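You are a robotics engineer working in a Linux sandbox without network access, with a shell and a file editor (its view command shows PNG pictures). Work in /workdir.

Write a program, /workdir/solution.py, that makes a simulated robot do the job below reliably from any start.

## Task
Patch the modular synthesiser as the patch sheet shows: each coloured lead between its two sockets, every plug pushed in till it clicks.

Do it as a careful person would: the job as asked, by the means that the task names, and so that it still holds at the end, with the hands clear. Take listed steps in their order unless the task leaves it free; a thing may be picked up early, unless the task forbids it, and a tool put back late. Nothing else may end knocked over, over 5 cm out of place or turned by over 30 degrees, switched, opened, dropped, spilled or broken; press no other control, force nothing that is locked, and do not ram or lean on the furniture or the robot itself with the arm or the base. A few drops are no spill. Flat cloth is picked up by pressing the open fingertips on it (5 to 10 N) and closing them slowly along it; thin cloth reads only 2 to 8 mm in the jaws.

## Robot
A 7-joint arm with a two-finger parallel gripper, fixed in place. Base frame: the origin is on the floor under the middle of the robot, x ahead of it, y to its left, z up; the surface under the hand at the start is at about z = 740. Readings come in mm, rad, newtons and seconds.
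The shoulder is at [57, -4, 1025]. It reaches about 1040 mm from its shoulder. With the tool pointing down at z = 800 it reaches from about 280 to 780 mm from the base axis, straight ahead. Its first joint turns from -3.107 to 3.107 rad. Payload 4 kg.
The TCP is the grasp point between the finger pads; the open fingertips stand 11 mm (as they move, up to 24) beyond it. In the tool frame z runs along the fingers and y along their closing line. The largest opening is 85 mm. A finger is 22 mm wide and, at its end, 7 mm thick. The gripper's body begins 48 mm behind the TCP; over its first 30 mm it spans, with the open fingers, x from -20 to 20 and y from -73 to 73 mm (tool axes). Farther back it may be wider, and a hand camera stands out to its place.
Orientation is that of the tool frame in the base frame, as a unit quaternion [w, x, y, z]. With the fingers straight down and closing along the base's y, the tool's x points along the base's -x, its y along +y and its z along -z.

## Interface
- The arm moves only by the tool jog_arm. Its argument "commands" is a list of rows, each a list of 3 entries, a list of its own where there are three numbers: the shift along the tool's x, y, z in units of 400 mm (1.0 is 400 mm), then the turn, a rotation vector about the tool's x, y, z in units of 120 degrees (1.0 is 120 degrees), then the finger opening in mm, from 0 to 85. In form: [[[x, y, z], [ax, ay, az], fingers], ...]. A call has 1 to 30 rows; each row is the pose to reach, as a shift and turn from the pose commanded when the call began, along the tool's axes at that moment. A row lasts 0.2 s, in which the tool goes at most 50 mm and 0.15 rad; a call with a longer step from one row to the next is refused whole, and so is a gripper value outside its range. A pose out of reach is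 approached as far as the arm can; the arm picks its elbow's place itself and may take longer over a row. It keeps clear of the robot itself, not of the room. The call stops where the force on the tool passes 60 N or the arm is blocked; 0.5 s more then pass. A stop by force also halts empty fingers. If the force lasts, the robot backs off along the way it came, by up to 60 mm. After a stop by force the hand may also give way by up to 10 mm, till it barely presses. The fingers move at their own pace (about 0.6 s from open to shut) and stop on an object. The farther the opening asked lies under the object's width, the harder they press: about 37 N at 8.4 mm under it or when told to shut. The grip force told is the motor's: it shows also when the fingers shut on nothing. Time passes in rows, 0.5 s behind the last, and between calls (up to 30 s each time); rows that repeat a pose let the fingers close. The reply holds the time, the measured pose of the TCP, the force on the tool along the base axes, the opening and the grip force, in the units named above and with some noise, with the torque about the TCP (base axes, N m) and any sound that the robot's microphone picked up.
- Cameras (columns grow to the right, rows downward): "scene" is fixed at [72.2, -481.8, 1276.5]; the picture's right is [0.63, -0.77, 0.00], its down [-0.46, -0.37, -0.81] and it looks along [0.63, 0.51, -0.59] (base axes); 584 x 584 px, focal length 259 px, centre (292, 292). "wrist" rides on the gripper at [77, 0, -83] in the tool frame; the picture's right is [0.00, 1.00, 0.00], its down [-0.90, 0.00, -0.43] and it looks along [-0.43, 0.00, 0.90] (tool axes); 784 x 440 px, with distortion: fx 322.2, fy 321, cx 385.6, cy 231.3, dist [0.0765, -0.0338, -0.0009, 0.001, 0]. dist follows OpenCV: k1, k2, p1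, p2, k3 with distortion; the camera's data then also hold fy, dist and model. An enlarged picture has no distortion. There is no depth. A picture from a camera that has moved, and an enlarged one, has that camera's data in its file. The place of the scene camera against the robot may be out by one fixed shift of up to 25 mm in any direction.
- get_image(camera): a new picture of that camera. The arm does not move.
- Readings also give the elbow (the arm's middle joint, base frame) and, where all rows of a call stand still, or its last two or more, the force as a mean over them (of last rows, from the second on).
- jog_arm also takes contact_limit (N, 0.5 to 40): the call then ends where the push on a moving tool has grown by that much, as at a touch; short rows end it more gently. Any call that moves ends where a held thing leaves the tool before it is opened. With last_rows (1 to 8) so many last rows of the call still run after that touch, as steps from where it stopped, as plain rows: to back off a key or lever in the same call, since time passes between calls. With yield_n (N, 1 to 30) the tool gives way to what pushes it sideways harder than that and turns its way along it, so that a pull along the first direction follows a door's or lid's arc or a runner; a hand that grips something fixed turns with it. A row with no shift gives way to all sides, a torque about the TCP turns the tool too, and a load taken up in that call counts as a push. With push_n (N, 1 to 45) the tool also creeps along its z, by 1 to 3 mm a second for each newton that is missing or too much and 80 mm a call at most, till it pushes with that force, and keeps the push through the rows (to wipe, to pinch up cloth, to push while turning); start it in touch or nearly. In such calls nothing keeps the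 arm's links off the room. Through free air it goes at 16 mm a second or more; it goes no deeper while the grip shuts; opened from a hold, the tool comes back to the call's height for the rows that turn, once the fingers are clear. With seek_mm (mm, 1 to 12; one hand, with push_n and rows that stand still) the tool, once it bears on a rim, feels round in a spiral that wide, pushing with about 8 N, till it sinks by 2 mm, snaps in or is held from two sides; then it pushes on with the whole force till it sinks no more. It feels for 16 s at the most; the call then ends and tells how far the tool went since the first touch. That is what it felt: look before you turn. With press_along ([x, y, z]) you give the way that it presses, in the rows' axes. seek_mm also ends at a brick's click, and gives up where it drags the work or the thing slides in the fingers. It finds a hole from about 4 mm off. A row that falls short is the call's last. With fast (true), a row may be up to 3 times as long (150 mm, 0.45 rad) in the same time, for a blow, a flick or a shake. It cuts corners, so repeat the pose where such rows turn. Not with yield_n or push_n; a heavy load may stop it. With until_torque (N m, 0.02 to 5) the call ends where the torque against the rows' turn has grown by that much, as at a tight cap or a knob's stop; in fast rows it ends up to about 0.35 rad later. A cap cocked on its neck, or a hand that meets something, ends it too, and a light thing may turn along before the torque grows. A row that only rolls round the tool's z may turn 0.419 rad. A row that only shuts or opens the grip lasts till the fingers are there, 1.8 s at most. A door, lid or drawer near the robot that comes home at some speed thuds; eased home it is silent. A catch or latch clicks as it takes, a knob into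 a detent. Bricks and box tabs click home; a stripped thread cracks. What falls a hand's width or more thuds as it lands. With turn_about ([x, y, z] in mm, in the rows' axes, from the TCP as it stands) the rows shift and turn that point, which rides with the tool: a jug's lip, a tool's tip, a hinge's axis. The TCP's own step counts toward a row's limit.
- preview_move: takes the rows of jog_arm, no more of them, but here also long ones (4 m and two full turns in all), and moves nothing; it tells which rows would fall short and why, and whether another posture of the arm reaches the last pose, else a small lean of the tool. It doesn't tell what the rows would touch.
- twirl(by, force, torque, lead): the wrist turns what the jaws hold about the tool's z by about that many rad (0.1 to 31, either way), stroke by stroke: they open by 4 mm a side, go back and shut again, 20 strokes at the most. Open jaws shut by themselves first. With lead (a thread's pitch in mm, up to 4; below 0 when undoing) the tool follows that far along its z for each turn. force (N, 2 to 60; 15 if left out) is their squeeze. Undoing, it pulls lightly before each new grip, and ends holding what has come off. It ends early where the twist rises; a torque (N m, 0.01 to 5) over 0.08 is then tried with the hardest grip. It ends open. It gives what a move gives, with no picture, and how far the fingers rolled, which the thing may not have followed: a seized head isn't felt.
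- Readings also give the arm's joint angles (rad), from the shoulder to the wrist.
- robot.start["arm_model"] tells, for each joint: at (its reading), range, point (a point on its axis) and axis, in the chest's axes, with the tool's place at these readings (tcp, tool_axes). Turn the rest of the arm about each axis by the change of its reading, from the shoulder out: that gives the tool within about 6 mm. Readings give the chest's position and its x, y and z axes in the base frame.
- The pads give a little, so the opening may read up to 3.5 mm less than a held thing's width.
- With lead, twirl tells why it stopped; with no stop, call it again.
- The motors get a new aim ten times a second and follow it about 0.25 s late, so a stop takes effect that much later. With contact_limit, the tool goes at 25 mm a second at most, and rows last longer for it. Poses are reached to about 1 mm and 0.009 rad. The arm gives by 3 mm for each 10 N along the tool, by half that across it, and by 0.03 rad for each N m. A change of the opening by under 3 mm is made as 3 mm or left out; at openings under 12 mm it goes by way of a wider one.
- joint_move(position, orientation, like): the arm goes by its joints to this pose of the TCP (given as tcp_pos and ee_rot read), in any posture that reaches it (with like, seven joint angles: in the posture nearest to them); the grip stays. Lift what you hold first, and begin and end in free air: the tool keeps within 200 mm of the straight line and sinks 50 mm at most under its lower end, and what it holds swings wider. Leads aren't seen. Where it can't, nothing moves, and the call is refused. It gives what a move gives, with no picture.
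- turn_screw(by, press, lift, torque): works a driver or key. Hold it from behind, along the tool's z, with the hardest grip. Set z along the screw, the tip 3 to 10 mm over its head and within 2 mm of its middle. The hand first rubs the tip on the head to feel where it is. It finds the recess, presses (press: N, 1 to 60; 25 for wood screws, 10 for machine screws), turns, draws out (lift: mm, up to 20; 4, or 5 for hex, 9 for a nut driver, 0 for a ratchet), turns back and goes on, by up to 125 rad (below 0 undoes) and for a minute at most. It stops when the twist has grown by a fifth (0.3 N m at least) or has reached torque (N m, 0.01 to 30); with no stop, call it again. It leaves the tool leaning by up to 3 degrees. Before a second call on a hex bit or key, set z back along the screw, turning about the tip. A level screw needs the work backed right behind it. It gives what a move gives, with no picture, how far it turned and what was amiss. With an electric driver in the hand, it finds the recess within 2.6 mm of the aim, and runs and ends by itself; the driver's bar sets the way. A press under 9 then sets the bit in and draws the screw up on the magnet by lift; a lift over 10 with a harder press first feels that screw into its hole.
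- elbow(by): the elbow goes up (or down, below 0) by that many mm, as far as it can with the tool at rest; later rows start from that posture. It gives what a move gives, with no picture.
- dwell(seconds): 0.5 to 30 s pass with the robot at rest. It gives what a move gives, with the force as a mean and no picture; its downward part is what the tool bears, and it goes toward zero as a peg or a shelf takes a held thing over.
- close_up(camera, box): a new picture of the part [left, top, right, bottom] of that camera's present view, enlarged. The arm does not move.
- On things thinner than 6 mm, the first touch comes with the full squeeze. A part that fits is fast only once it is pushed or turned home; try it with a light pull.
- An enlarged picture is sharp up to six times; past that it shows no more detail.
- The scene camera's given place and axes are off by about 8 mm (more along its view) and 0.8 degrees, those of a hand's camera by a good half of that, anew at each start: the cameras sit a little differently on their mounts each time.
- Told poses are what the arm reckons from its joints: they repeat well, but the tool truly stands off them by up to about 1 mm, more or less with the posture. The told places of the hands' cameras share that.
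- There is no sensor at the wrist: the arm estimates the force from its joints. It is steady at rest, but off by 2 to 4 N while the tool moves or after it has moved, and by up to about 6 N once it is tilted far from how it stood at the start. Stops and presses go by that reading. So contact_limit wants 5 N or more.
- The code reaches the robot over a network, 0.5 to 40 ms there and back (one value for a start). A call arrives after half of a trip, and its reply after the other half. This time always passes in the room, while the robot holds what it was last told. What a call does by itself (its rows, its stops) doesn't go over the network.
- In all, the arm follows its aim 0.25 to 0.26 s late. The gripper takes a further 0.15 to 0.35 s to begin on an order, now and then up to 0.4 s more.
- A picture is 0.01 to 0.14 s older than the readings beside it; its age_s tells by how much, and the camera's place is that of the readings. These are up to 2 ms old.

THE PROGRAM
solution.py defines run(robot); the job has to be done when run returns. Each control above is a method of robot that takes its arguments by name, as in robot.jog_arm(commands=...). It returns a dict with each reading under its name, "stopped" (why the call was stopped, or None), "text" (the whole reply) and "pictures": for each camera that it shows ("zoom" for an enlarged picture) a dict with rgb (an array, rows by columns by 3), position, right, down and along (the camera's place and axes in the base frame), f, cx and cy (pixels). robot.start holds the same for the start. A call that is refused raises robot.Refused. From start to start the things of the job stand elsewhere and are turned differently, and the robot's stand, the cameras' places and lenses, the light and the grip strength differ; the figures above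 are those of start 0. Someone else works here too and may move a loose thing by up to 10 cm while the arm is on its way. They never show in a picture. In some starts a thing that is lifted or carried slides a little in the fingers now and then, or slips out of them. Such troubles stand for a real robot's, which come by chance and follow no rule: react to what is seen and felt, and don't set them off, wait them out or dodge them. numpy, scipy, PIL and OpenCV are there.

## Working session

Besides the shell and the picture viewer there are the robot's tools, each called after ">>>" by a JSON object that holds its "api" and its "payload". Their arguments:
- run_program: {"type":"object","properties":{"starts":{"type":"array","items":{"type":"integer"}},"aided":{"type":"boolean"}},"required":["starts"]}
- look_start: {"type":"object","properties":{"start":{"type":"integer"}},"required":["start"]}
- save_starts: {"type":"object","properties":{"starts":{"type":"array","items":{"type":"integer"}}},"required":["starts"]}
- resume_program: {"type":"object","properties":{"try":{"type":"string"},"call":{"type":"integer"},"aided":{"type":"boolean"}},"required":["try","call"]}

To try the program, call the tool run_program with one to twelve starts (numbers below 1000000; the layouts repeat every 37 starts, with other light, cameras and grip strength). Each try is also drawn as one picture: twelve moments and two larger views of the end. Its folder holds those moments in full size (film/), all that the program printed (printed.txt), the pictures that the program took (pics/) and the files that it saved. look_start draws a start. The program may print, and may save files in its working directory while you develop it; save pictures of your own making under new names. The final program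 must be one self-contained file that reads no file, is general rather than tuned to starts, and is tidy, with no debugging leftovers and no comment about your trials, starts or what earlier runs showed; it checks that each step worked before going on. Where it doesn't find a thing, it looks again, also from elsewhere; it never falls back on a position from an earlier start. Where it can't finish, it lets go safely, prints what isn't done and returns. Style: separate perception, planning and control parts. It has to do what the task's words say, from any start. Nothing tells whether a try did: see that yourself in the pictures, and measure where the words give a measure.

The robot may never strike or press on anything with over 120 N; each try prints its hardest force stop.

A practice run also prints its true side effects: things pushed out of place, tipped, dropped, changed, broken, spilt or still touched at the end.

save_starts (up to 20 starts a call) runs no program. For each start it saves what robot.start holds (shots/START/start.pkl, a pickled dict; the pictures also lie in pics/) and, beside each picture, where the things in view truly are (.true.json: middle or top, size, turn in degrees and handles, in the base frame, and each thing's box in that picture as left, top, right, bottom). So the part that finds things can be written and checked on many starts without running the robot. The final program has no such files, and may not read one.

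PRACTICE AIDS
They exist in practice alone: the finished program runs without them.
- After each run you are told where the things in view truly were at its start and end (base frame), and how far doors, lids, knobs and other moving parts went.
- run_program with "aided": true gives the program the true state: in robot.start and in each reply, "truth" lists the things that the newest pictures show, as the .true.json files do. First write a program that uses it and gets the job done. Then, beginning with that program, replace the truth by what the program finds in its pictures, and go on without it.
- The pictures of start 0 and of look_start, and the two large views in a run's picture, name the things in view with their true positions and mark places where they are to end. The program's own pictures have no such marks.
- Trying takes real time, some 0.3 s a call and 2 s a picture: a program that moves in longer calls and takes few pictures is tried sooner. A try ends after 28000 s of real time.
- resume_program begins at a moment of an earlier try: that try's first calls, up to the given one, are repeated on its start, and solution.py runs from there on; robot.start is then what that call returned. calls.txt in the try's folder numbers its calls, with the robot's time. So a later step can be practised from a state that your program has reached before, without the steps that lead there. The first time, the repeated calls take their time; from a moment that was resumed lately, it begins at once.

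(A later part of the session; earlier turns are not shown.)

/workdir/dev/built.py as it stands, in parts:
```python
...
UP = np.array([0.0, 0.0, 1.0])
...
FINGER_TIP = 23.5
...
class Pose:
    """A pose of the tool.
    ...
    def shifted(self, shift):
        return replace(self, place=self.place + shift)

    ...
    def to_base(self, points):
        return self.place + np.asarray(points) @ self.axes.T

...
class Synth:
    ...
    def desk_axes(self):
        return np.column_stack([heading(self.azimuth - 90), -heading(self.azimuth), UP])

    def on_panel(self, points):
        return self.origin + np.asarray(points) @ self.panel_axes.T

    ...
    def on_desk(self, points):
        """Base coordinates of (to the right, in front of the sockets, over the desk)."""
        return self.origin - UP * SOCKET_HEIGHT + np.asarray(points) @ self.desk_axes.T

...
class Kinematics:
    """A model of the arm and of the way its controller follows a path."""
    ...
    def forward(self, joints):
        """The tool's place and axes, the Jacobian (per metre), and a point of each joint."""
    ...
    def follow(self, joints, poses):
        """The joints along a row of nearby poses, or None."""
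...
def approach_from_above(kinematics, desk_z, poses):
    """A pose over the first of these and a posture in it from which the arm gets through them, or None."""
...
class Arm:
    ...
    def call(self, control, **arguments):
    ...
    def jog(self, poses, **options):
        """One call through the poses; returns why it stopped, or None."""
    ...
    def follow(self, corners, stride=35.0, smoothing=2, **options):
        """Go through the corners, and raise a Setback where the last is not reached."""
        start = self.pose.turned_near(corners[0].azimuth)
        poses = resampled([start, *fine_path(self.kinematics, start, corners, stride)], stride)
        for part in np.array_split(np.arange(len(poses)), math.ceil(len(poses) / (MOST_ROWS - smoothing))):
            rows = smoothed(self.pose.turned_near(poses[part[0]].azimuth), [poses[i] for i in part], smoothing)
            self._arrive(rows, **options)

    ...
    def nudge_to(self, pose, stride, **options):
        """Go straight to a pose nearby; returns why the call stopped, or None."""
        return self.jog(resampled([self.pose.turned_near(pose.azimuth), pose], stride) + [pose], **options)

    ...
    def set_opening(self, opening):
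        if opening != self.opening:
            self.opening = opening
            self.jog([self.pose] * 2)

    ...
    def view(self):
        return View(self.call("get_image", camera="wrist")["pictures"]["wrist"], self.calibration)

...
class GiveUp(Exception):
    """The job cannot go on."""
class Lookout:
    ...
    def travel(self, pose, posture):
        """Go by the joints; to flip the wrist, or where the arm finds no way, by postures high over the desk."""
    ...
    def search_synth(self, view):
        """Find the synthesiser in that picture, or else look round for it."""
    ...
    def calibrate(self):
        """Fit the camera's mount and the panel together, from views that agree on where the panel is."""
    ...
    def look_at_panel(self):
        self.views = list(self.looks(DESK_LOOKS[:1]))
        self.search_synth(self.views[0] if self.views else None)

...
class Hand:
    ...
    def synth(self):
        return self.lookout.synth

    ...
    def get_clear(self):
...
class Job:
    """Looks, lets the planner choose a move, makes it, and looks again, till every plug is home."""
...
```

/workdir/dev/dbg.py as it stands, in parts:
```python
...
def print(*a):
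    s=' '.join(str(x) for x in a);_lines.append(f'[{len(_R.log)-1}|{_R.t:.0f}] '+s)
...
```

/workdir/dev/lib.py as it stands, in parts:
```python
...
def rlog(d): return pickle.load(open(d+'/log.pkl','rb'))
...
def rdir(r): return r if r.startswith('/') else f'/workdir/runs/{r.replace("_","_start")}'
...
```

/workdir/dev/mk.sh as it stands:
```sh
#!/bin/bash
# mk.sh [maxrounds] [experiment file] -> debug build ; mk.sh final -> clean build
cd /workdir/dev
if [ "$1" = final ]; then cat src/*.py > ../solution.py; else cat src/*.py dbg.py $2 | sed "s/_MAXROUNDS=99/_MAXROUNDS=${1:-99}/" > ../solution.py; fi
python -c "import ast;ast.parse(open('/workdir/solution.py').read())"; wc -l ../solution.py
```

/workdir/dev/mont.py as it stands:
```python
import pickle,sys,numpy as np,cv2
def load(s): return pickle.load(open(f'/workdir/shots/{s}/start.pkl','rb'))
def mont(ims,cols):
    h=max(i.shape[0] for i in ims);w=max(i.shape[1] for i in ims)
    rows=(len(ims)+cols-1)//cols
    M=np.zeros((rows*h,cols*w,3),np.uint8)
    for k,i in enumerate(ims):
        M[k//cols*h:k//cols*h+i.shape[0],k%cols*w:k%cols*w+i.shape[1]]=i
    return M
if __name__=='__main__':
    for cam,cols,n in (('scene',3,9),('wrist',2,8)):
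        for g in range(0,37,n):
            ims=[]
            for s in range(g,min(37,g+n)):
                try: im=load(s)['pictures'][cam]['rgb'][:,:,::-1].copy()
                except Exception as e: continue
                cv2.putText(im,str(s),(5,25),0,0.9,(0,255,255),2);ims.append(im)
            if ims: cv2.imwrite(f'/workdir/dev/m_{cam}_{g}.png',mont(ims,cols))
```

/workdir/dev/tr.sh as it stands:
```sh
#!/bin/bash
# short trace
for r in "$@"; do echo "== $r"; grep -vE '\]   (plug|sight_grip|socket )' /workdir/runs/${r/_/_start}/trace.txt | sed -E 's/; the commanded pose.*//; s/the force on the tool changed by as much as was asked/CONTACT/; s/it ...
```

View /workdir/dev/o.png

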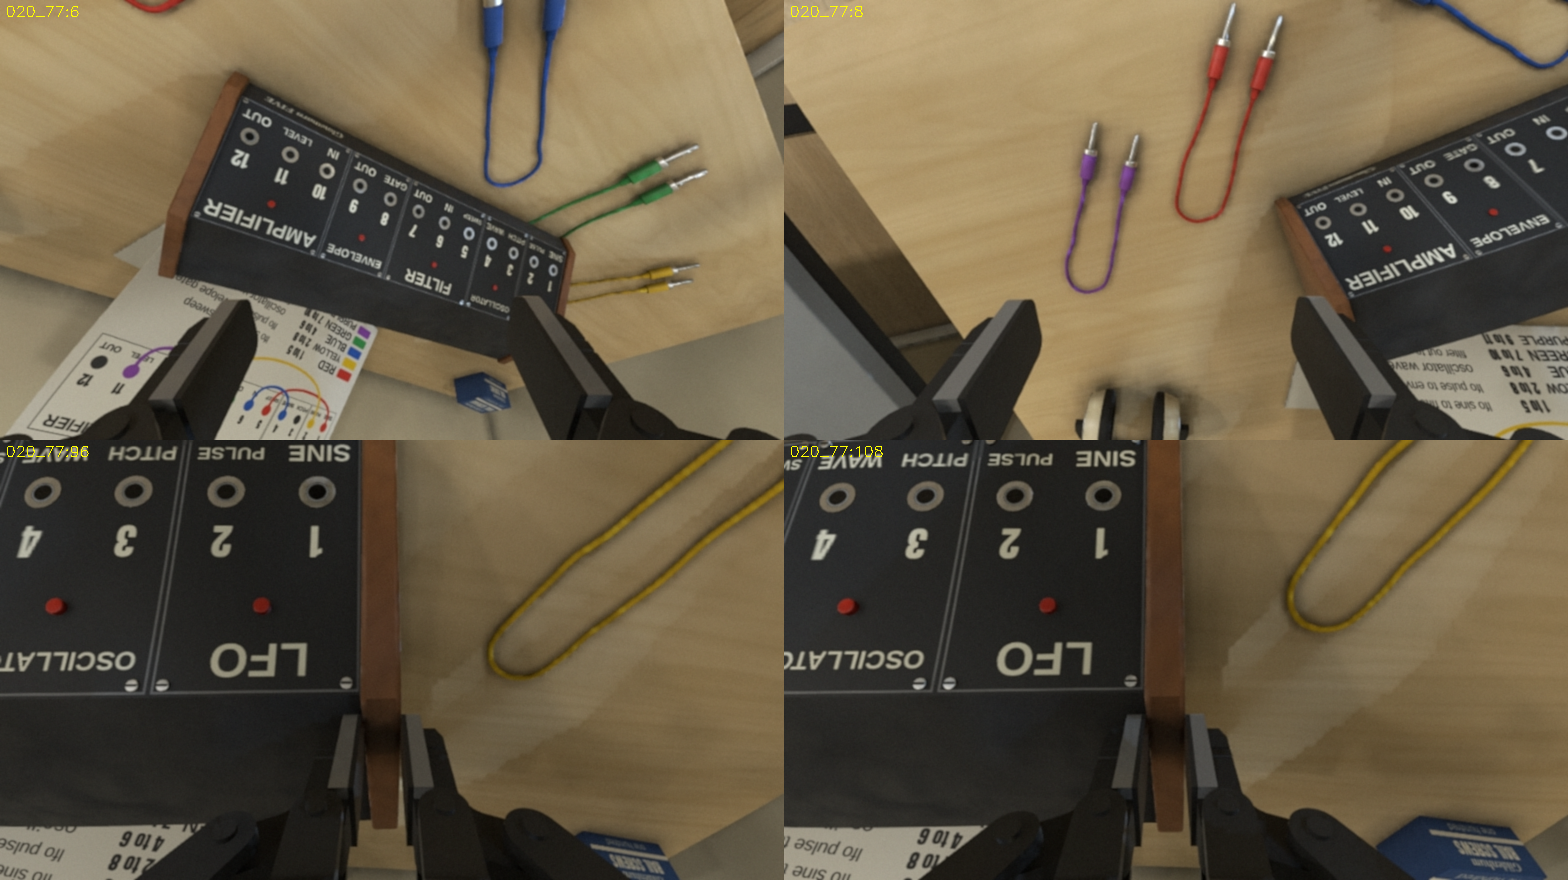

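```bash
cd /workdir/dev; cat > tq.py <<'E'
from lib import *
def torques(K,j,F):
    place,axes,J,P=K.forward(j)
    z=axes[:,2]
    M=[(1.16,1,P[1]+(P[3]-P[1])*0.24),(1.16,2,P[1]+(P[3]-P[1])*0.78),(0.93,3,P[3]+(P[5]-P[3])*0.24),(0.68,4,P[3]+(P[5]-P[3])*0.87),(0.68,5,P[5]+z*46),(0.5,6,P[5]+z*140),(1.1,6,P[5]+z*220)]
    A=J[3:].T
    g=np.array([sum(np.cross((c-P[i])/1000,[0,0,-9.81*m])@A[i] for m,k,c in M if k>=i) for i in range(7)])
    return g,J[:3].T@np.array(F)
if __name__=='__main__':
  for r,cs in (('020_77',(93,94,97,98,101,102,105,106)),('020_89',(57,58,61,62,65,66,69)),('015_13',(47,48,49)),('018_51',(49,50)),('019_92',(49,50,67,68,85,86)),('019_77',(93,94,95))):
    L=rlog(rdir(r));K=Kinematics(L[0][2])
    for c in cs:
        x=L[c][2]
        if 'tcp_pos' not in x: continue
        g,f=torques(K,np.array(x['joint angles']),x['ft_force'])
        print(r,c,L[c][0],len(L[c][1].get('commands',[])),np.array(x['tcp_pos']),'r',round(np.linalg.norm((x['tcp_pos']-K.shoulder)[:2])),x['ft_force'],x['finger_force'],'g',g[[1,3,5]].round(1),'tot',(g+f)[[1,3,5]].round(1),(x['stopped'] or '')[:50])
E
python tq.py
```

```text
020_77 93 jog_arm 2 [349.8 619.4 890.6] r 684 [0.4, -0.1, 1.7] 35.7 g [24.7  8.9 -0.9] tot [23.6  8.3 -0.7] 
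020_77 94 jog_arm 2 [349.4 618.5 891. ] r 683 [0.2, -1.2, -17.0] 35.3 g [24.7  8.9 -0.9] tot [36.  15.2 -2.5] 
020_77 97 jog_arm 2 [348.  616.4 890.7] r 680 [-3.5, -3.4, -7.0] 36.2 g [24.8  8.8 -0.8] tot [29.9 12.8 -2.8] stopped in row 2: the arm was blocked; the command
020_77 98 jog_arm 2 [348.1 616.5 890.8] r 680 [-3.8, 3.4, -18.8] 35.4 g [24.8  8.8 -0.8] tot [36.6 13.9 -2.3] 
020_77 101 jog_arm 2 [348.8 618.2 890.8] r 682 [-4.1, -5.5, -5.8] 35.6 g [25.   8.8 -0.8] tot [29.6 13.2 -3.3] stopped in row 2: the arm was blocked; the command
020_77 102 jog_arm 2 [356.2 631.1 891.2] r 697 [-7.9, -0.3, -16.8] 36.6 g [25.7  8.8 -0.8] tot [37.1 14.7 -3.6] 
020_77 105 jog_arm 2 [366.6 645.3 891.1] r 714 [-3.1, -5.7, -5.3] 36.5 g [26.5  8.8 -0.8] tot [31.  12.8 -3.1] stopped in row 2: the arm was blocked; the command
020_77 106 jog_arm 2 [371.2 653.5 891.1] r 724 [-9.1, -0.8, -11.9] 35.4 g [27.   8.7 -0.8] tot [35.6 12.9 -3.6] 
020_89 57 jog_arm 2 [274.7 596.4 890.6] r 634 [1.8, -0.5, 0.9] 44.2 g [24.3  9.2  0.4] tot [23.7  8.9  0.4] 
020_89 58 jog_arm 2 [273.6 594.8 890.7] r 632 [2.1, 2.8, -17.8] 43.7 g [24.2  9.2  0.4] tot [35.  13.7  0.1] 
020_89 61 jog_arm 2 [272.3 594.2 890.7] r 631 [-0.8, 1.9, -8.6] 43.9 g [24.4  9.2  0.3] tot [29.6 11.3  0.1] stopped in row 2: the arm was blocked; the command
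020_89 62 jog_arm 2 [271.8 591.5 895. ] r 628 [-4.0, 5.5, -19.0] 43.9 g [24.2  9.2  0.4] tot [35.7 13.8 -0.4] 
020_89 65 jog_arm 2 [276.6 594.6 900. ] r 633 [-2.2, 3.4, -19.5] 43.6 g [24.5  9.3  0.3] tot [36.5 14.6  0. ] stopped in row 2: the arm was blocked; the command
020_89 66 jog_arm 2 [284.9 604.4 897.9] r 645 [-6.8, 5.3, -17.8] 43.5 g [25.1  9.3  0.3] tot [36.2 14.2 -0.3] 
020_89 69 jog_arm 2 [298.2 615.3 891.4] r 660 [-2.0, 1.4, -15.9] 44.0 g [25.8  9.4  0.3] tot [36.2 14.4  0.5] stopped in row 2: the arm was blocked; the command
015_13 47 jog_arm 9 [566.8 164.5 888.2] r 533 [-1.1, 0.6, 2.1] 0.5 g [21.1  8.2  0. ] tot [20.2  8.1  0.2] stopped in row 9: the force on the tool changed by
015_13 48 jog_arm 2 [567.  164.8 888.5] r 533 [-0.4, 1.4, 3.1] 30.9 g [21.1  8.2  0. ] tot [19.5  7.4 -0.1] 
015_13 49 jog_arm 11 [606.5 158.6 889.7] r 569 [-1.5, 1.6, -12.9] 30.7 g [22.8  8.6 -0. ] tot [30.2 12.7  0.2] 
018_51 49 jog_arm 2 [495.6 334.8 888.9] r 549 [-0.5, -0.3, 1.1] 33.2 g [21.5  7.9 -0. ] tot [21.   7.9  0.2] 
018_51 50 jog_arm 11 [528.1 370.6 894.3] r 597 [-0.6, -0.1, -0.3] 26.6 g [23.6  8.3  0. ] tot [23.8  8.6  0.2] stopped in row 11: the held thing left the tool; t
019_92 49 jog_arm 2 [ 493.1 -276.3  888.2] r 514 [-1.2, -1.1, 0.6] 24.5 g [20.2  8.  -0. ] tot [20.   8.1  0. ] 
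019_92 50 jog_arm 11 [ 535.6 -277.4  919.1] r 551 [-1.1, 1.1, -1.1] 20.5 g [21.6  8.7  0. ] tot [22.4  9.6  0.5] stopped in row 7: the held thing left the tool; th
019_92 67 jog_arm 2 [ 512.9 -279.2  890.5] r 532 [-2.1, 0.2, 5.2] 24.6 g [21.1  8.2  0. ] tot [18.6  7.7  0.5] 
019_92 68 jog_arm 11 [ 535.6 -278.6  894.5] r 551 [-0.4, 2.2, -2.0] 18.7 g [21.9  8.4  0. ] tot [23.1  9.6  0.5] stopped in row 11: the held thing left the tool; t
019_92 85 jog_arm 2 [ 534.2 -283.7  890.2] r 553 [-2.2, -0.5, 2.6] 25.0 g [22.1  8.4 -0. ] tot [20.9  8.5  0.5] 
019_92 86 jog_arm 11 [ 553.  -286.5  890.2] r 570 [-3.7, -4.5, -9.8] 24.9 g [22.8  8.6 -0. ] tot [28.6 11.9  0.2] 
019_77 93 jog_arm 2 [349.7 619.1 890.8] r 684 [-2.0, -0.4, 0.6] 36.2 g [24.7  8.9 -0.9] tot [24.4  9.  -1.4] 
019_77 94 jog_arm 11 [370.6 655.5 891. ] r 725 [-9.4, -7.1, 2.1] 35.6 g [26.8  8.9 -0.9] tot [26.5 11.  -4.1] 
019_77 95 jog_arm 2 [370.5 655.6 891.2] r 725 [-0.4, -1.8, -1.1] 0.1 g [26.8  8.9 -0.9] tot [27.8  9.9 -1.5] 
```

```bash
cd /workdir/dev; cat > x_lift.py <<'E'

def _truth(arm):
    r=arm.call('get_image',camera='scene');T=r['truth'];T=T['things'] if isinstance(T,dict) else T
    t=next(t for t in T if t['name'].startswith('mod'));return t['centre'],t.get('yaw'),t.get('tilt')
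def _work(s):
    lo,arm,K=s.lookout,s.arm,s.arm.kinematics
    lo.search_synth(s.start_view);lo.calibrate()
    side=-1 if np.linalg.norm(lo.synth.on_desk((-223,0,0))[:2])>600 else 1
    for where,tilt,inward,up in (('top',0,15,22),('top',35,0,22),('top',35,15,22),('low',55,0,22),('low',55,15,22),('high',55,15,22)):
        lo.look_at_panel();sy=lo.synth
        x=side*223
        if where=='top': spot,normal,slant=sy.on_desk((x,-66,128)),UP,tilt
        else: spot,normal,slant=sy.on_panel((x,-15 if where=='low' else 68,0)),-sy.inward,tilt-55
        way=None
        for w in (1,-1):
            pose=Pose(np.zeros(3),sy.azimuth+90*(1-w),tilt*w)
            g=pose.shifted(spot+normal*11*abs(math.sin(math.radians(slant)))-pose.to_base((0,0,FINGER_TIP)))
            way=approach_from_above(K,sy.desk_z,[g.shifted(normal*25),g,g.shifted(UP*25)])
            if way: break
        if not way: print('no way',where,tilt);continue
        try:
            lo.travel(*way);arm.set_opening(24);arm.follow([g.shifted(normal*30)]);arm.follow([g.shifted(normal*10)])
            arm.nudge_to(arm.pose.shifted(-normal*18),2.0,contact_limit=6);arm.set_opening(0)
            p0=arm.pose;print('==',where,tilt,w,inward,'depth',((p0.place-g.place)@normal).round(1),'w',arm.width,arm.reading['finger_force'],_truth(arm),'r',np.linalg.norm((p0.place-K.shoulder)[:2]).round())
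            def rep(n): print('  ',n,((arm.pose.place-p0.place)@sy.desk_axes).round(1),'F',(np.array(arm.reading['ft_force'])@sy.desk_axes).round(1),'w',arm.width,_truth(arm))
            arm.jog([p0.shifted(sy.desk_axes@(-side*inward*k,0,up*u)) for k,u in ((.4,.2),(.7,.5),(.9,.8),(1,1),(1,1))]);rep('lift')
            arm.call('get_image',camera='wrist')
            arm.reading=arm.call('dwell',seconds=1.5);rep('hold')
            here=arm.pose;arm.jog([here.shifted(-UP*up*u) for u in (.3,.6,.8,.9,.9)]);rep('down')
            arm.set_opening(24);arm.follow([arm.pose.shifted(normal*35)],stride=15)
        except Setback as e:
            print('setback',e);s.hand.get_clear()
    raise GiveUp('x')
Job.work=_work
E
./mk.sh 99 x_lift.py
```

```text
2561 ../solution.py
```

>>> {"api": "run_program", "payload": {"starts": [77,92], "aided": true}}

```text
start 77: the program ran to its end; ended at 254 s after 139 calls; force stops 0; side effects: none; picture: runs/021_start77/film.png
truly, at the start (base frame, mm): red synthesiser lead middle [680.0, 204.0, 743.0]; red synthesiser plug middle [560.0, 191.0, 747.0], turned -73.0 degrees; red synthesiser plug middle [574.0, 148.0, 747.0], turned -73.0 degrees; yellow synthesiser lead middle [240.0, 710.0, 743.0]; yellow synthesiser plug middle [108.0, 685.0, 747.0], turned -69.0 degrees; yellow synthesiser plug middle [124.0, 642.0, 747.0], turned -69.0 degrees; blue synthesiser lead middle [410.0, 376.0, 743.0]; blue synthesiser plug middle [407.0, 255.0, 747.0], turned 10.0 degrees; blue synthesiser plug middle [452.0, 263.0, 747.0], turned 10.0 degrees; green synthesiser lead middle [322.0, 526.0, 743.0]; green synthesiser plug middle [217.0, 467.0, 747.0], turned -50.0 degrees; green synthesiser plug middle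 [246.0, 432.0, 747.0], turned -50.0 degrees; purple synthesiser lead middle [844.0, 129.0, 743.0]; purple synthesiser plug middle [723.0, 122.0, 747.0], turned -76.0 degrees; purple synthesiser plug middle [734.0, 78.0, 747.0], turned -76.0 degrees
truly, at the end (base frame, mm): red synthesiser lead middle [680.0, 204.0, 743.0]; red synthesiser plug middle [560.0, 191.0, 747.0], turned -73.0 degrees; red synthesiser plug middle [574.0, 148.0, 747.0], turned -73.0 degrees; yellow synthesiser lead middle [240.0, 710.0, 743.0]; yellow synthesiser plug middle [108.0, 685.0, 747.0], turned -69.0 degrees; yellow synthesiser plug middle [124.0, 642.0, 747.0], turned -69.0 degrees; blue synthesiser lead middle [410.0, 376.0, 743.0]; blue synthesiser plug middle [407.0, 255.0, 747.0], turned 10.0 degrees; blue synthesiser plug middle [452.0, 263.0, 747.0], turned 10.0 degrees; green synthesiser lead middle [322.0, 526.0, 743.0]; purple synthesiser lead middle [844.0, 129.0, 743.0]; purple synthesiser plug middle [723.0, 122.0, 747.0], turned -76.0 degrees; purple synthesiser plug middle [734.0, 78.0, 747.0], turned -76.0 degrees; modular synthesiser middle [531.0, 482.0, 804.0], turned -32.0 degrees
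[139|254] Stopped, as x. Not done: the whole patch. | setbacks 0 | real 215

start 92: the program ran to its end; ended at 221 s after 90 calls; force stops 0; side effects: none; picture: runs/021_start92/film.png
truly, at the start (base frame, mm): red synthesiser lead middle [423.0, -238.0, 743.0]; red synthesiser plug middle [304.0, -229.0, 747.0], turned -83.0 degrees; red synthesiser plug middle [309.0, -274.0, 747.0], turned -83.0 degrees; yellow synthesiser lead middle [552.0, 409.0, 743.0]; yellow synthesiser plug middle [420.0, 381.0, 747.0], turned -68.0 degrees; yellow synthesiser plug middle [437.0, 338.0, 747.0], turned -68.0 degrees; blue synthesiser lead middle [306.0, -27.0, 743.0]; blue synthesiser plug middle [308.0, -148.0, 747.0], turned 12.0 degrees; blue synthesiser plug middle [353.0, -138.0, 747.0], turned 12.0 degrees; green synthesiser lead middle [442.0, 197.0, 743.0]; green synthesiser plug middle [350.0, 223.0, 747.0], turned -123.0 degrees; green synthesiser plug middle [324.0, 185.0, 747.0], turned -123.0 degrees; purple synthesiser lead middle [432.0, -430.0, 743.0]; purple synthesiser plug middle [311.0, -428.0, 747.0], turned -80.0 degrees; purple synthesiser plug middle [320.0, -473.0, 747.0], turned -80.0 degrees; modular synthesiser middle [520.0, -55.0, 804.0], turned -98.0 degrees
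truly, at the end (base frame, mm): red synthesiser lead middle [423.0, -238.0, 743.0]; red synthesiser plug middle [304.0, -229.0, 747.0], turned -83.0 degrees; red synthesiser plug middle [309.0, -274.0, 748.0], turned -83.0 degrees; yellow synthesiser lead middle [552.0, 409.0, 743.0]; yellow synthesiser plug middle [420.0, 381.0, 747.0], turned -68.0 degrees; yellow synthesiser plug middle [437.0, 338.0, 747.0], turned -68.0 degrees; blue synthesiser lead middle [306.0, -27.0, 743.0]; blue synthesiser plug middle [308.0, -148.0, 747.0], turned 12.0 degrees; blue synthesiser plug middle [353.0, -138.0, 747.0], turned 12.0 degrees; green synthesiser lead middle [442.0, 203.0, 743.0]; green synthesiser plug middle [350.0, 223.0, 747.0], turned -123.0 degrees; green synthesiser plug middle [325.0, 185.0, 748.0], turned -118.0 degrees; purple synthesiser lead middle [432.0, -430.0, 743.0]; purple synthesiser plug middle [311.0, -428.0, 747.0], turned -80.0 degrees; purple synthesiser plug middle [320.0, -473.0, 747.0], turned -80.0 degrees; modular synthesiser middle [519.0, -45.0, 804.0], turned -99.0 degrees
[90|221] Stopped, as x. Not done: the whole patch. | setbacks 0 | real 171
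```

```bash
cd /workdir/dev; for r in /workdir/runs/021*; do echo $r; cat $r/trace.txt | grep -v 'changed by as much' | cut -c1-200; done
```

```text
/workdir/runs/021_start77
[25|78] == top 0 1 15 depth -2.7 w 14.1 35.7 ([534.0, 493.0, 804.0], -35.0, 0) r 690.0
[27|80]    lift [0.6 3.8 0.6] F [-16.2   0.5 -11.9] w 14.1 ([533.0, 491.0, 804.0], -34.0, 0)
[30|82]    hold [0.7 3.8 0.6] F [-16.4  -1.  -10.7] w 14.1 ([533.0, 491.0, 804.0], -34.0, 0)
[32|83]    down [1.  3.4 0.6] F [-13.2   6.3  -0.6] w 14.1 ([533.0, 491.0, 804.0], -34.0, 0)
[46|109] == top 35 1 0 depth -2.9 w 14.1 35.4 ([533.0, 491.0, 804.0], -34.0, 0) r 673.0
[48|111]    lift [1.2 2.  3.2] F [ -0.7   1.2 -20.9] w 14.1 ([533.0, 490.0, 806.0], -34.0, 0)
[51|113]    hold [0.5 2.  1.3] F [ -0.5   0.3 -20.9] w 14.1 ([533.0, 490.0, 805.0], -34.0, 0)
[53|114]    down [-0.4 -0.4  0.3] F [-1.7  5.9 -8.3] w 14.1 ([533.0, 492.0, 804.0], -35.0, 0)
[66|136] == top 35 1 15 depth -2.7 w 14.1 36.4 ([533.0, 492.0, 804.0], -35.0, 0) r 673.0
[68|138]    lift [3.  5.2 5.5] F [-11.7  -0.8 -19.1] w 14.1 ([533.0, 489.0, 806.0], -34.0, 1)
[71|140]    hold [3.  5.2 5.7] F [-11.6  -0.6 -19.2] w 14.1 ([533.0, 488.0, 807.0], -34.0, 1)
[73|141]    down [1.  4.4 0.4] F [-11.4   8.2  -0.8] w 14.1 ([533.0, 489.0, 804.0], -34.0, 0)
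[87|170] == low 55 1 0 depth 0.3 w 14.1 36.4 ([532.0, 489.0, 804.0], -34.0, 0) r 589.0
[89|172]    lift [ 1.9  1.6 16. ] F [  2.8   0.4 -19.6] w 14.1 ([535.0, 492.0, 811.0], -33.0, 6)
[92|174]    hold [ 1.9  1.5 16.5] F [  2.7   1.  -19.3] w 14.1 ([536.0, 492.0, 811.0], -33.0, 6)
[94|176]    down [0.1 0.7 1.8] F [  0.7   3.7 -13.3] w 14.1 ([532.0, 489.0, 804.0], -34.0, 0)
[107|207] == low 55 1 15 depth 0.2 w 14.1 35.9 ([532.0, 489.0, 804.0], -34.0, 0) r 587.0
[109|209]    lift [4.8 9.  4.8] F [-11.1   3.4 -16.7] w 14.1 ([532.0, 485.0, 806.0], -32.0, 1)
[112|211]    hold [4.9 9.1 4.8] F [-10.1   3.1 -16.5] w 14.1 ([532.0, 485.0, 806.0], -32.0, 1)
[114|212]    down [3.5 6.8 0.6] F [-12.1  14.7   1.4] w 14.1 ([532.0, 485.0, 804.0], -33.0, 0)
[128|242] == high 55 1 15 depth 0.2 w 14.1 35.8 ([532.0, 485.0, 804.0], -33.0, 0) r 626.0
[130|244]    lift [3.1 8.9 2.5] F [-12.2   3.4 -17.5] w 14.1 ([531.0, 480.0, 805.0], -31.0, 0)
[133|246]    hold [2.9 9.3 1.9] F [-12.2   2.9 -17.7] w 14.1 ([530.0, 480.0, 804.0], -31.0, 0)
[135|248]    down [2.1 5.5 0.9] F [-13.9  11.9  -0.2] w 14.1 ([531.0, 482.0, 804.0], -32.0, 0)
[139|254] Stopped, as x. Not done: the whole patch.
/workdir/runs/021_start92
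[19|69] == top 0 1 15 depth -3.0 w 14.1 24.5 ([520.0, -55.0, 804.0], -98.0, 0) r 514.0
[21|71]    lift [-5.2  4.6 12.4] F [ 14.3   1.8 -16.6] w 14.1 ([518.0, -51.0, 810.0], -99.0, 2)
[24|73]    hold [-5.2  4.5 12.4] F [ 14.4   1.7 -16.6] w 14.1 ([518.0, -51.0, 810.0], -99.0, 2)
[26|74]    down [-5.4  3.9  0.4] F [14.7  3.9 -2.2] w 14.1 ([519.0, -49.0, 804.0], -99.0, 0)
[40|121] == top 35 1 0 depth -3.4 w 14.1 25.2 ([519.0, -49.0, 804.0], -99.0, 0) r 496.0
[42|122]    lift [-5.8  1.9 18.4] F [ -4.2   0.5 -24.7] w 14.1 ([519.0, -46.0, 813.0], -99.0, 2)
[45|124]    hold [-5.8  2.  18.6] F [ -5.2   1.3 -24.9] w 14.1 ([519.0, -46.0, 813.0], -99.0, 2)
[47|126]    down [-0.1  1.4  1.1] F [  1.1   1.5 -22.7] w 14.1 ([518.0, -49.0, 804.0], -99.0, 0)
[68|185] == top 35 1 15 depth -3.1 w 14.1 24.7 ([519.0, -49.0, 804.0], -99.0, 0) r 496.0
[70|186]    lift [-5.1  2.9 13.9] F [ 14.7   4.8 -18.2] w 14.1 ([518.0, -46.0, 811.0], -99.0, 2)
[73|188]    hold [-5.1  2.9 13.9] F [ 14.7   4.9 -18.2] w 14.1 ([518.0, -46.0, 811.0], -99.0, 2)
[75|190]    down [-4.3  1.7  0.5] F [14.9  2.7 -7.5] w 14.1 ([519.0, -45.0, 804.0], -99.0, 0)
[86|219] no way low 55
[88|220] no way low 55
[90|221] no way high 55
[90|221] Stopped, as x. Not done: the whole patch.
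```

```bash
cd /workdir/dev; python - <<'E'
from lib import *
for r,cs in (('018_51',(49,50,51,52,53)),('019_92',(49,50,51,52,53,67,68,69,85,86))):
    L=rlog(rdir(r))
    for c in cs: print(r,c,L[c][2]['text'].replace('\n',' | ')[:420])
L=rlog(rdir('019_92'));print(np.array([[*(np.array(a)*400),*(np.array(b)*120),w] for a,b,w in L[50][1]['commands']]))
E
```

```text
018_51 49 t: 136.7 | tcp_pos: [495.6, 334.8, 888.9] | ee_rot: [0.0, -0.397, 0.918, -0.001] | ft_force: [-0.5, -0.3, 1.1] | mean force: [-0.75, -0.55, 0.29] | moment: [0.35, 0.13, 0.02] | width: 14.0 | finger_force: 33.2 | joint angles: [0.974, 0.749, 0.586, 1.372, -0.422, 1.147, -2.663] | elbow: [228.0, 235.7, 1330.2] | joints allow a turn about the tool's z of: [0.698, -6.283] | chest position: [0.0, -0.1, 1024.8] | chest axe
018_51 50 t: 139.7 | tcp_pos: [528.1, 370.6, 894.3] | ee_rot: [0.005, -0.449, 0.894, 0.002] | ft_force: [-0.6, -0.1, -0.3] | moment: [0.25, -0.28, 0.01] | width: 0.0 | finger_force: 26.6 | joint angles: [0.927, 0.834, 0.548, 1.162, -0.422, 1.243, -2.608] | elbow: [254.1, 246.9, 1304.8] | joints allow a turn about the tool's z of: [0.698, -6.283] | chest position: [0.0, -0.1, 1024.8] | chest axes: [[1.0, 0.0, 0.0], [0.0, 1.0, 0
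018_51 51 t: 141.2 | tcp_pos: [528.1, 370.5, 894.2] | ee_rot: [0.005, -0.449, 0.894, 0.002] | ft_force: [-0.4, 0.0, -0.2] | mean force: [-0.6, -0.03, -0.12] | moment: [0.23, -0.26, 0.01] | width: 24.1 | finger_force: 0.1 | joint angles: [0.927, 0.834, 0.548, 1.162, -0.422, 1.243, -2.608] | elbow: [254.1, 246.9, 1304.8] | joints allow a turn about the tool's z of: [0.698, -6.283] | chest position: [0.0, -0.1, 1024.8] | chest ax
018_51 52 t: 142.1 | tcp_pos: [528.1, 370.4, 898.7] | ee_rot: [0.005, -0.449, 0.894, 0.002] | ft_force: [-0.2, -0.6, -1.6] | moment: [0.24, -0.22, -0.17] | width: 24.1 | finger_force: 0.0 | joint angles: [0.927, 0.831, 0.55, 1.157, -0.421, 1.251, -2.609] | elbow: [253.1, 246.0, 1306.1] | joints allow a turn about the tool's z of: [0.524, -6.283] | chest position: [0.0, -0.1, 1024.8] | chest axes: [[1.0, 0.0, 0.0], [0.0, 1.0, 0
018_51 53 t: 144.1 | tcp_pos: [528.2, 370.0, 890.1] | ee_rot: [0.004, -0.449, 0.894, 0.001] | ft_force: [-1.6, -1.3, 0.4] | moment: [0.38, -0.09, 0.05] | width: 24.1 | finger_force: 0.2 | joint angles: [0.925, 0.84, 0.546, 1.168, -0.424, 1.234, -2.606] | elbow: [255.0, 247.9, 1304.0] | joints allow a turn about the tool's z of: [0.698, -6.283] | chest position: [0.0, -0.1, 1024.8] | chest axes: [[1.0, 0.0, 0.0], [0.0, 1.0, 0.0
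019_92 49 t: 153.4 | tcp_pos: [493.1, -276.3, 888.2] | ee_rot: [0.0, 0.072, 0.997, 0.0] | ft_force: [-1.2, -1.1, 0.6] | mean force: [-1.46, -0.04, 0.56] | moment: [-0.23, -0.1, -0.03] | width: 14.1 | finger_force: 24.5 | joint angles: [-0.401, 0.635, 0.278, 1.51, -0.192, 1.025, -2.559] | elbow: [288.9, -103.1, 1362.9] | joints allow a turn about the tool's z of: [1.222, -6.283] | chest position: [0.2, 0.1, 1024.9] | chest axes
019_92 50 t: 155.2 | tcp_pos: [535.6, -277.4, 919.1] | ee_rot: [0.001, 0.02, 1.0, -0.002] | ft_force: [-1.1, 1.1, -1.1] | moment: [-0.19, -0.07, 0.03] | width: 0.0 | finger_force: 20.5 | joint angles: [-0.38, 0.675, 0.271, 1.319, -0.18, 1.168, -2.519] | elbow: [302.9, -103.1, 1352.0] | joints allow a turn about the tool's z of: [1.047, -6.283] | chest position: [0.2, 0.2, 1024.9] | chest axes: [[1.0, 0.0, 0.0], [0.0, 1.0, 0.0]
019_92 51 t: 156.6 | tcp_pos: [535.4, -277.4, 919.4] | ee_rot: [0.001, 0.02, 1.0, -0.002] | ft_force: [-1.9, 2.1, -0.7] | mean force: [-1.88, 1.83, -0.87] | moment: [-0.31, -0.19, 0.0] | width: 23.9 | finger_force: 0.1 | joint angles: [-0.38, 0.675, 0.271, 1.318, -0.182, 1.169, -2.519] | elbow: [303.9, -102.9, 1352.0] | joints allow a turn about the tool's z of: [1.047, -6.283] | chest position: [0.2, 0.2, 1024.9] | chest axes
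019_92 52 t: 157.9 | tcp_pos: [535.6, -277.6, 897.6] | ee_rot: [0.0, 0.02, 1.0, -0.001] | ft_force: [-0.7, 1.5, 0.1] | moment: [-0.32, 0.01, 0.08] | width: 23.9 | finger_force: 0.0 | joint angles: [-0.38, 0.7, 0.269, 1.349, -0.19, 1.115, -2.51] | elbow: [310.8, -106.0, 1346.1] | joints allow a turn about the tool's z of: [1.047, -6.283] | chest position: [0.2, 0.2, 1024.9] | chest axes: [[1.0, 0.0, 0.0], [0.0, 1.0, 0.0], [0.0,
019_92 53 t: 160.1 | tcp_pos: [536.0, -278.0, 889.6] | ee_rot: [0.0, 0.02, 1.0, -0.001] | ft_force: [-1.2, 1.3, 0.2] | moment: [-0.26, 0.03, 0.1] | width: 23.9 | finger_force: 0.0 | joint angles: [-0.38, 0.71, 0.271, 1.358, -0.195, 1.1, -2.506] | elbow: [314.0, -107.1, 1342.9] | joints allow a turn about the tool's z of: [1.047, -6.283] | chest position: [0.2, 0.2, 1024.9] | chest axes: [[1.0, 0.0, 0.0], [0.0, 1.0, 0.0], [0.0,
019_92 67 t: 210.3 | tcp_pos: [512.9, -279.2, 890.5] | ee_rot: [-0.002, 0.053, 0.999, -0.002] | ft_force: [-2.1, 0.2, 5.2] | mean force: [-2.14, 0.5, 5.28] | moment: [-0.23, 0.01, 0.04] | width: 14.1 | finger_force: 24.6 | joint angles: [-0.414, 0.668, 0.237, 1.431, -0.161, 1.061, -2.567] | elbow: [298.1, -109.9, 1354.0] | joints allow a turn about the tool's z of: [1.047, -6.283] | chest position: [0.1, 0.2, 1024.9] | chest a
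019_92 68 t: 213.5 | tcp_pos: [535.6, -278.6, 894.5] | ee_rot: [0.002, 0.028, 1.0, -0.002] | ft_force: [-0.4, 2.2, -2.0] | moment: [-0.3, -0.01, 0.03] | width: 0.0 | finger_force: 18.7 | joint angles: [-0.412, 0.698, 0.215, 1.356, -0.154, 1.096, -2.552] | elbow: [306.2, -113.9, 1346.2] | joints allow a turn about the tool's z of: [1.047, -6.283] | chest position: [0.2, 0.2, 1024.9] | chest axes: [[1.0, 0.0, 0.0], [0.0, 1.0, 0.
019_92 69 t: 214.8 | tcp_pos: [534.7, -278.8, 894.0] | ee_rot: [0.002, 0.028, 1.0, -0.002] | ft_force: [-0.3, 1.8, -2.2] | mean force: [-0.44, 1.88, -1.96] | moment: [-0.25, -0.03, 0.0] | width: 23.9 | finger_force: 0.1 | joint angles: [-0.414, 0.696, 0.215, 1.36, -0.154, 1.094, -2.55] | elbow: [306.1, -114.0, 1347.1] | joints allow a turn about the tool's z of: [1.047, -6.283] | chest position: [0.2, 0.2, 1024.9] | chest axes
019_92 85 t: 269.0 | tcp_pos: [534.2, -283.7, 890.2] | ee_rot: [0.0, 0.028, 1.0, 0.002] | ft_force: [-2.2, -0.5, 2.6] | mean force: [-1.85, 0.12, 2.35] | moment: [-0.04, -0.11, 0.07] | width: 14.1 | finger_force: 25.0 | joint angles: [-0.48, 0.709, 0.117, 1.342, -0.091, 1.098, -2.588] | elbow: [301.0, -130.9, 1344.1] | joints allow a turn about the tool's z of: [1.047, -6.283] | chest position: [0.1, 0.2, 1024.9] | chest axes:
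019_92 86 t: 271.7 | tcp_pos: [553.0, -286.5, 890.2] | ee_rot: [-0.003, 0.003, 1.0, -0.003] | ft_force: [-3.7, -4.5, -9.8] | moment: [-0.25, 0.22, 0.31] | width: 14.1 | finger_force: 24.9 | joint angles: [-0.457, 0.747, 0.127, 1.265, -0.086, 1.136, -2.56] | elbow: [315.0, -131.0, 1333.0] | joints allow a turn about the tool's z of: [1.047, -6.283] | chest position: [0.3, -0.0, 1024.9] | chest axes: [[1.0, 0.0, -0.0001], [0.0, 
[[ -0.     0.   -13.8    0.     0.     0.     0.  ]
 [  0.     2.   -24.8    0.     0.     0.     0.  ]
 [  0.01   3.   -28.8    0.     0.     0.     0.  ]
 [ -4.59   3.51 -28.8   -0.     0.    -0.63   0.  ]
 [-18.39   4.03 -28.8   -0.    -0.    -2.51   0.  ]
 [-35.87   4.06 -28.8   -0.     0.    -4.89   0.  ]
 [-45.99   4.08 -27.8   -0.     0.    -6.28   0.  ]
 [-45.99   4.08 -21.8   -0.     0.    -6.28   0.  ]
 [-46.     2.08 -12.8   -0.     0.    -6.28   0.  ]
 [-46.     1.08  -4.8   -0.     0.    -6.28   0.  ]
 [-46.     1.08   0.2   -0.     0.    -6.28   0.  ]]
```

```bash
cd /workdir/dev; cat ed.py; cat offplan.py | head -60; cat why.py | head -40; S=1 ./tr.sh 019_89 | head -90
```

```text
def sub(path, old, new):
    s=open('src/'+path).read()
    assert s.count(old)==1, (path, s.count(old), old[:70])
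    open('src/'+path,'w').write(s.replace(old,new))
def between(path,a,b,new):
    s=open('src/'+path).read();assert s.count(a)==1,(path,s.count(a),a)
    i=s.index(a);k=s.index(b,i) if b else len(s);open('src/'+path,'w').write(s[:i]+new+s[k:])
from off import *
def fmt(sy,x):
    d=sy.desk_coordinates
    return f'{x.plug.colour[0]}({d(x.plug.place)[0]:.0f},{d(x.plug.place)[1]:.0f},{wrap(x.plug.azimuth-sy.azimuth):.0f})t{x.tilt:.0f}{"f"*x.flipped}>'+(f'{x.socket}' if x.socket else f'({d(x.goal.place)[0]:.0f},{d(x.goal.place)[1]:.0f})')+('' if x.park is None else 'LR'[int(d(x.park)[0]>RINGS[x.socket-1,0])])+('' if x.draw is None else 'd')+f'/{x.turn:.0f}'+('' if x.posture[5]>0 else 'F+' if x.posture[4]>0 else 'F-')
for s in map(int,sys.argv[1:] if __name__=="__main__" else []):
    if syn(s) is None: continue
    t=time.time();K=kin(s);left=set(true_leads(s));seated={};out=[]
    while left:
        sc=true_scene(s,left,dict(seated));P=Planner(sc,PATCH,K,History());sy=sc.synth
        ring=[(c,sc.ringed_foot(c,6)) for c in left if sc.ringed_foot(c,6)]
        if ring and not out:
            m=P.tightening_move(*ring[0]);side=ring[0][1]
            ok=[g.tilt for g in cheek_grasps(sy,side) if approach_from_above(K,740,[g.shifted(UP*20),g,*hop_path(sy,side,g,46)])][:1]
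            out.append('RING '+(fmt(sy,m) if m else 'NONE')+f' slack{sc.slack(*ring[0]):.0f} hop{[int(o) for o in ok]}')
        c=next(c for c in P.lead_order() if c in left);m=P.next_move()
        if m is None: out.append('NONE '+c);break
        if m.plug.colour!=c: out.append('SKIP '+c)
        c=m.plug.colour;out.append(fmt(sy,m));left.discard(c);seated.update({n:c for n in PATCH[c]})
    print(s,' '.join(out),f'[{time.time()-t:.0f}s]',flush=True)
from off import *
import offplan
s=int(sys.argv[1]);c=sys.argv[2];left=set(sys.argv[2:]);K=kin(s)
seated={n:k for k in PATCH if k not in left for n in PATCH[k]}
sc=true_scene(s,left,seated);P=Planner(sc,PATCH,K,[],collections.Counter());sy=sc.synth
print('edge w',sc.edge_margin(sy.on_desk((0,0,0))),[ (p.socket,p.side,round(k,1)) for k,p in P.parkings(c)])
for p in sc.loose[c]: print(sy.desk_coordinates(p.place),round(wrap(p.azimuth-sy.azimuth)),'r',round(np.linalg.norm((p.place-K.shoulder)[:2])),'psi',round(wrap(p.azimuth-K.bearing(p.place))),[t for t in INSERTING_TILTS if P.can_grasp(p,t)],round(P.grasp_cost(p,4),1))
for k,m in cheapest(P.inserting_moves(c),8): print(round(k,1),offplan.fmt(sy,m),bool(rehearsed(m,sy,K)))
for k,m in cheapest(P.shifting_moves(c),4): print(round(k,1),offplan.fmt(sy,m),bool(rehearsed(m,sy,K)))
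def explain(move):
    grasp=move.grasp(sy.desk_z);grip=move.plug.in_tool(grasp);entry=overhead(K,grasp,sy.desk_z)
    sh=wrap(move.goal.azimuth-move.plug.azimuth);ps=K.postures(entry);print('postures',len(ps))
    for turn in [sh]+([sh-math.copysign(360,sh)] if move.socket else []):
        for j in ps:
            t=replace(move,turn=turn);st=t.stages(sy,K,grasp,grip)
            path=fine_path(K,entry,[*close_looks(K,grasp,sy),grasp,*itertools.chain(*st.values())],40)
            for i,p in enumerate(path):
                n=K.step(j,p);ok=clears_things(p,PLUG_WIDTH,sy,1.0)
                if n is None or not ok: print(' turn',round(turn),i,len(path),'clear',ok,sy.desk_coordinates(p.place).round(),round(p.azimuth-sy.azimuth),round(p.tilt),round(p.lean),j);break
                j=n
            else: print(' turn',round(turn),'ok')
for k,m in (cheapest(P.inserting_moves(c),1) or cheapest(P.shifting_moves(c),2)): explain(m)
== 019_89
[18|55] survey 0 r(274,13,166) r(326,19,171) y(-455,128,175) y(-409,131,174) b(-20,134,-50) b(-50,99,-51) g(-264,120,162) g(-220,134,162) p(376,36,-146) p(410,14,-144)
[18|55] unhook  green -1
[18|55] make green@[-264 120 7.] az162 tilt0.0 f0 -> [-362 194 7.] turn-23 
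[35|100]  ~ CONTACT
[35|100] bring_back
[38|105] Setback: CONTACT
[48|127] survey 0 r(274,13,165) r(326,19,172) y(-455,127,175) y(-409,132,176) b(-20,133,-51) b(-50,99,-50) g(-94,57,-140) g(-333,175,115) p(377,36,-146) p(410,14,-144)
[48|127] unhook  green -1
[48|127] hop -1 [46.0, 20.0, 20.0]
[56|157]  ~ CONTACT
[56|157]   touch_case 890.3
[61|165]  ~ CONTACT
[61|165]   touch_case 890.4
[70|185] survey 0 r(285,5,172) r(337,6,177) y(-383,189,-180) y(-429,189,179) b(5,153,-44) b(-28,122,-45) g(-295,210,154) g(-93,58,-133) p(389,17,-141) p(420,-8,-138)
[70|185] unhook  green -1
[70|185] hop -1 [20.0, 20.0]
[74|197]   touch_case 890.4
[79|206]  ~ CONTACT
[79|206]   touch_case 890.5
[88|224] survey 0 r(289,2,174) r(342,2,179) y(-373,207,-178) y(-419,210,-178) b(14,159,-43) b(-20,129,-43) g(-92,57,-133) g(-279,217,157) p(394,11,-139) p(424,-15,-137)
[88|224] unhook  green -1
[88|224] hop -1 [20.0]
[92|236]   touch_case 890.3
[97|245]  ~ CONTACT
[97|245]   touch_case 890.4
[106|263] survey 0 r(293,-1,175) r(345,-2,-179) y(-409,226,-176) y(-364,223,-177) b(22,164,-41) b(-13,134,-42) g(-90,56,-133) g(-264,221,161) p(398,6,-138) p(427,-21,-137
[106|263] make blue@[-13 134 7.] az-42 tilt18.0 f0 -> 4 park[160 100.] turn42 bend1 
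[137|358] survey 1 r(293,-1,175) r(345,-3,-180) y(-363,223,-177) b(86,114,-66) g(-91,55,-133) g(-264,221,160) p(427,-22,-139) p(397,5,-140)
[137|358] make blue@[ 86 114 7.] az-66 tilt18.0 f0 -> 6 turn66 
[170|437] survey 2 r(293,0,176) r(346,-2,-179) y(-409,226,-177) y(-363,223,-177) g(-91,55,-133) g(-264,221,161) p(398,6,-138) p(427,-21,-136)
[170|437] make green@[-264 221 7.] az161 tilt18.0 f0 -> 7 park[268 100.] turn-161 draw[-148 316.] bend-1 
[174|459] Setback: joint_move was refused: it found no way there; nothing moved
[184|486] survey 2 r(293,-1,176) r(346,-3,-179) y(-409,226,-178) y(-363,223,-178) g(-90,55,-132) g(-264,221,160) p(398,6,-137) p(427,-21,-136)
[184|486] make green@[-90 55 7.] az-132 tilt14.0 f1 -> [-190 102 7.] turn0 
[198|526]  ~ CONTACT
[198|526] bring_back
[201|530] Setback: CONTACT
[211|562] survey 2 r(293,-0,176) r(345,-2,-179) y(-409,224,-176) y(-364,222,-175) g(-264,220,160) g(-107,63,-140) p(398,6,-138) p(427,-21,-136)
[211|562] make red@[345 -2 7.] az-179 tilt18.0 f0 -> 5 park[-304 100.] turn179 bend1 
[239|642] survey 3 r(-236,107,69) y(-364,222,-177) g(-264,220,161) p(327,-14,-101) p(279,-31,68)
[239|642] make red@[-236 107 7.] az69 tilt22.0 f0 -> 1 turn-69 
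[269|700] survey 4 y(-363,223,-179) y(-409,226,-178) g(-263,220,159) g(-102,67,-144) p(393,22,-118) p(328,-15,-102)
[269|700] make purple@[393 22 7.] az-118 tilt18.0 f0 -> 9 park[340 100.] turn118 draw[584 0.] bend-1 
[302|805] survey 5 y(-364,222,-177) g(-263,220,159) g(-100,69,-146) p(266,104,-67)
[302|805] make purple@[266 104 7.] az-67 tilt18.0 f0 -> 11 turn67 
[331|861] survey 6 y(-409,226,-177) y(-363,223,-176) g(-263,220,159) g(-102,68,-144)
[331|861] make yellow@[-409 226 7.] az-177 tilt18.0 f0 -> 2 park[-472 100.] turn177 bend-1 
[369|969] survey 7 y(-358,147,82) g(-262,220,158) g(-103,67,-143)
[369|969] make yellow@[-358 147 7.] az82 tilt18.0 f0 -> 8 turn-82 
[394|1035]   gaps {4: 0.9, 6: 0.7, 5: 2.3, 1: 2.0, 9: -0.1, 11: 1.8, 2: 4.3, 8: 0.0}
[400|1051] survey 8 g(-262,220,157) g(-98,65,-153)
[400|1051] make green@[-262 220 7.] az157 tilt18.0 f0 -> 10 park[376 100.] turn-157 draw[-294 255.] bend-1 
[417|1090]  ~ CONTACT
[417|1090] bring_back
[420|1094] Setback: CONTACT
[430|1118] survey 8 g(-260,221,149) g(-101,67,-152)
[430|1118] make green@[-260 221 7.] az149 tilt18.0 f0 -> 10 park[376 100.] turn-149 draw[-171 321.] bend-1 
[434|1147] Setback: joint_move was refused: it found no way there; nothing moved
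[450|1190] survey 8 g(-260,221,150) g(-103,63,-144)
[450|1190] make green@[-260 221 7.] az150 tilt18.0 f0 -> 7 park[268 100.] turn-150 draw[-292 262.] bend-1 
[467|1233]  ~ CONTACT
[467|1233] bring_back
[470|1237] Setback: CONTACT
[482|1265] survey 8 g(-259,221,149) g(-99,64,-158)
[482|1265] make green@[-259 221 7.] az149 tilt0.0 f0 -> [-285 167 7.] turn0 
[512|1344] survey 8 g(-285,186,125) g(-99,64,-158)
[512|1344] make green@[-285 186 7.] az125 tilt18.0 f0 -> 10 park[376 100.] turn-125 draw[-282 263.] bend-1 
[529|1382]  ~ CONTACT
[529|1382] bring_back
[532|1387] Setback: CONTACT
[544|1414] survey 8 g(-283,189,117) g(-99,64,-158)
[544|1414] make green@[-283 189 7.] az117 tilt18.0 f0 -> 7 park[268 100.] turn-117 draw[-282 262.] bend1 
[548|1443] Setback: joint_move was refused: it found no way there; nothing moved
[560|1477] survey 8 g(-283,189,116) g(-100,64,-155)
[560|1477] make green@[-283 189 7.] az116 tilt18.0 f0 -> 10 park[376 100.] turn-116 draw[-285 261.] bend1 
[564|1497] Setback: joint_move was refused: it found no way there; nothing moved
[574|1524] survey 8 g(-283,189,116) g(-102,64,-148)
[574|1524] make green@[-283 189 7.] az116 tilt18.0 f0 -> 7 park[268 100.] turn-116 draw[-171 320.] bend1 
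[578|1545] Setback: joint_move was refused: it found no way there; nothing moved
[590|1579] survey 8 g(-283,189,117) g(-100,64,-158)
[590|1579] make green@[-283 189 7.] az117 tilt18.0 f0 -> 10 park[-124 100.] turn-117 draw[-284 261.] bend1 
[594|1599] Setback: joint_move was refused: it found no way there; nothing moved
[610|1642] survey 8 g(-283,189,117) g(-104,63,-144)
[610|1642] make green@[-283 189 7.] az117 tilt0.0 f0 -> [-279 129 7.] turn0 
[624|1677]  ~ CONTACT
[624|1677]   lowered short by 4.3
[640|1723] survey 8 g(-291,166,108) g(-104,63,-141)
[640|1723] make green@[-291 166 7.] az108 tilt18.0 f0 -> 10 park[376 100.] turn-108 draw[-292 264.] bend1 
[657|1766]  ~ CONTACT
```

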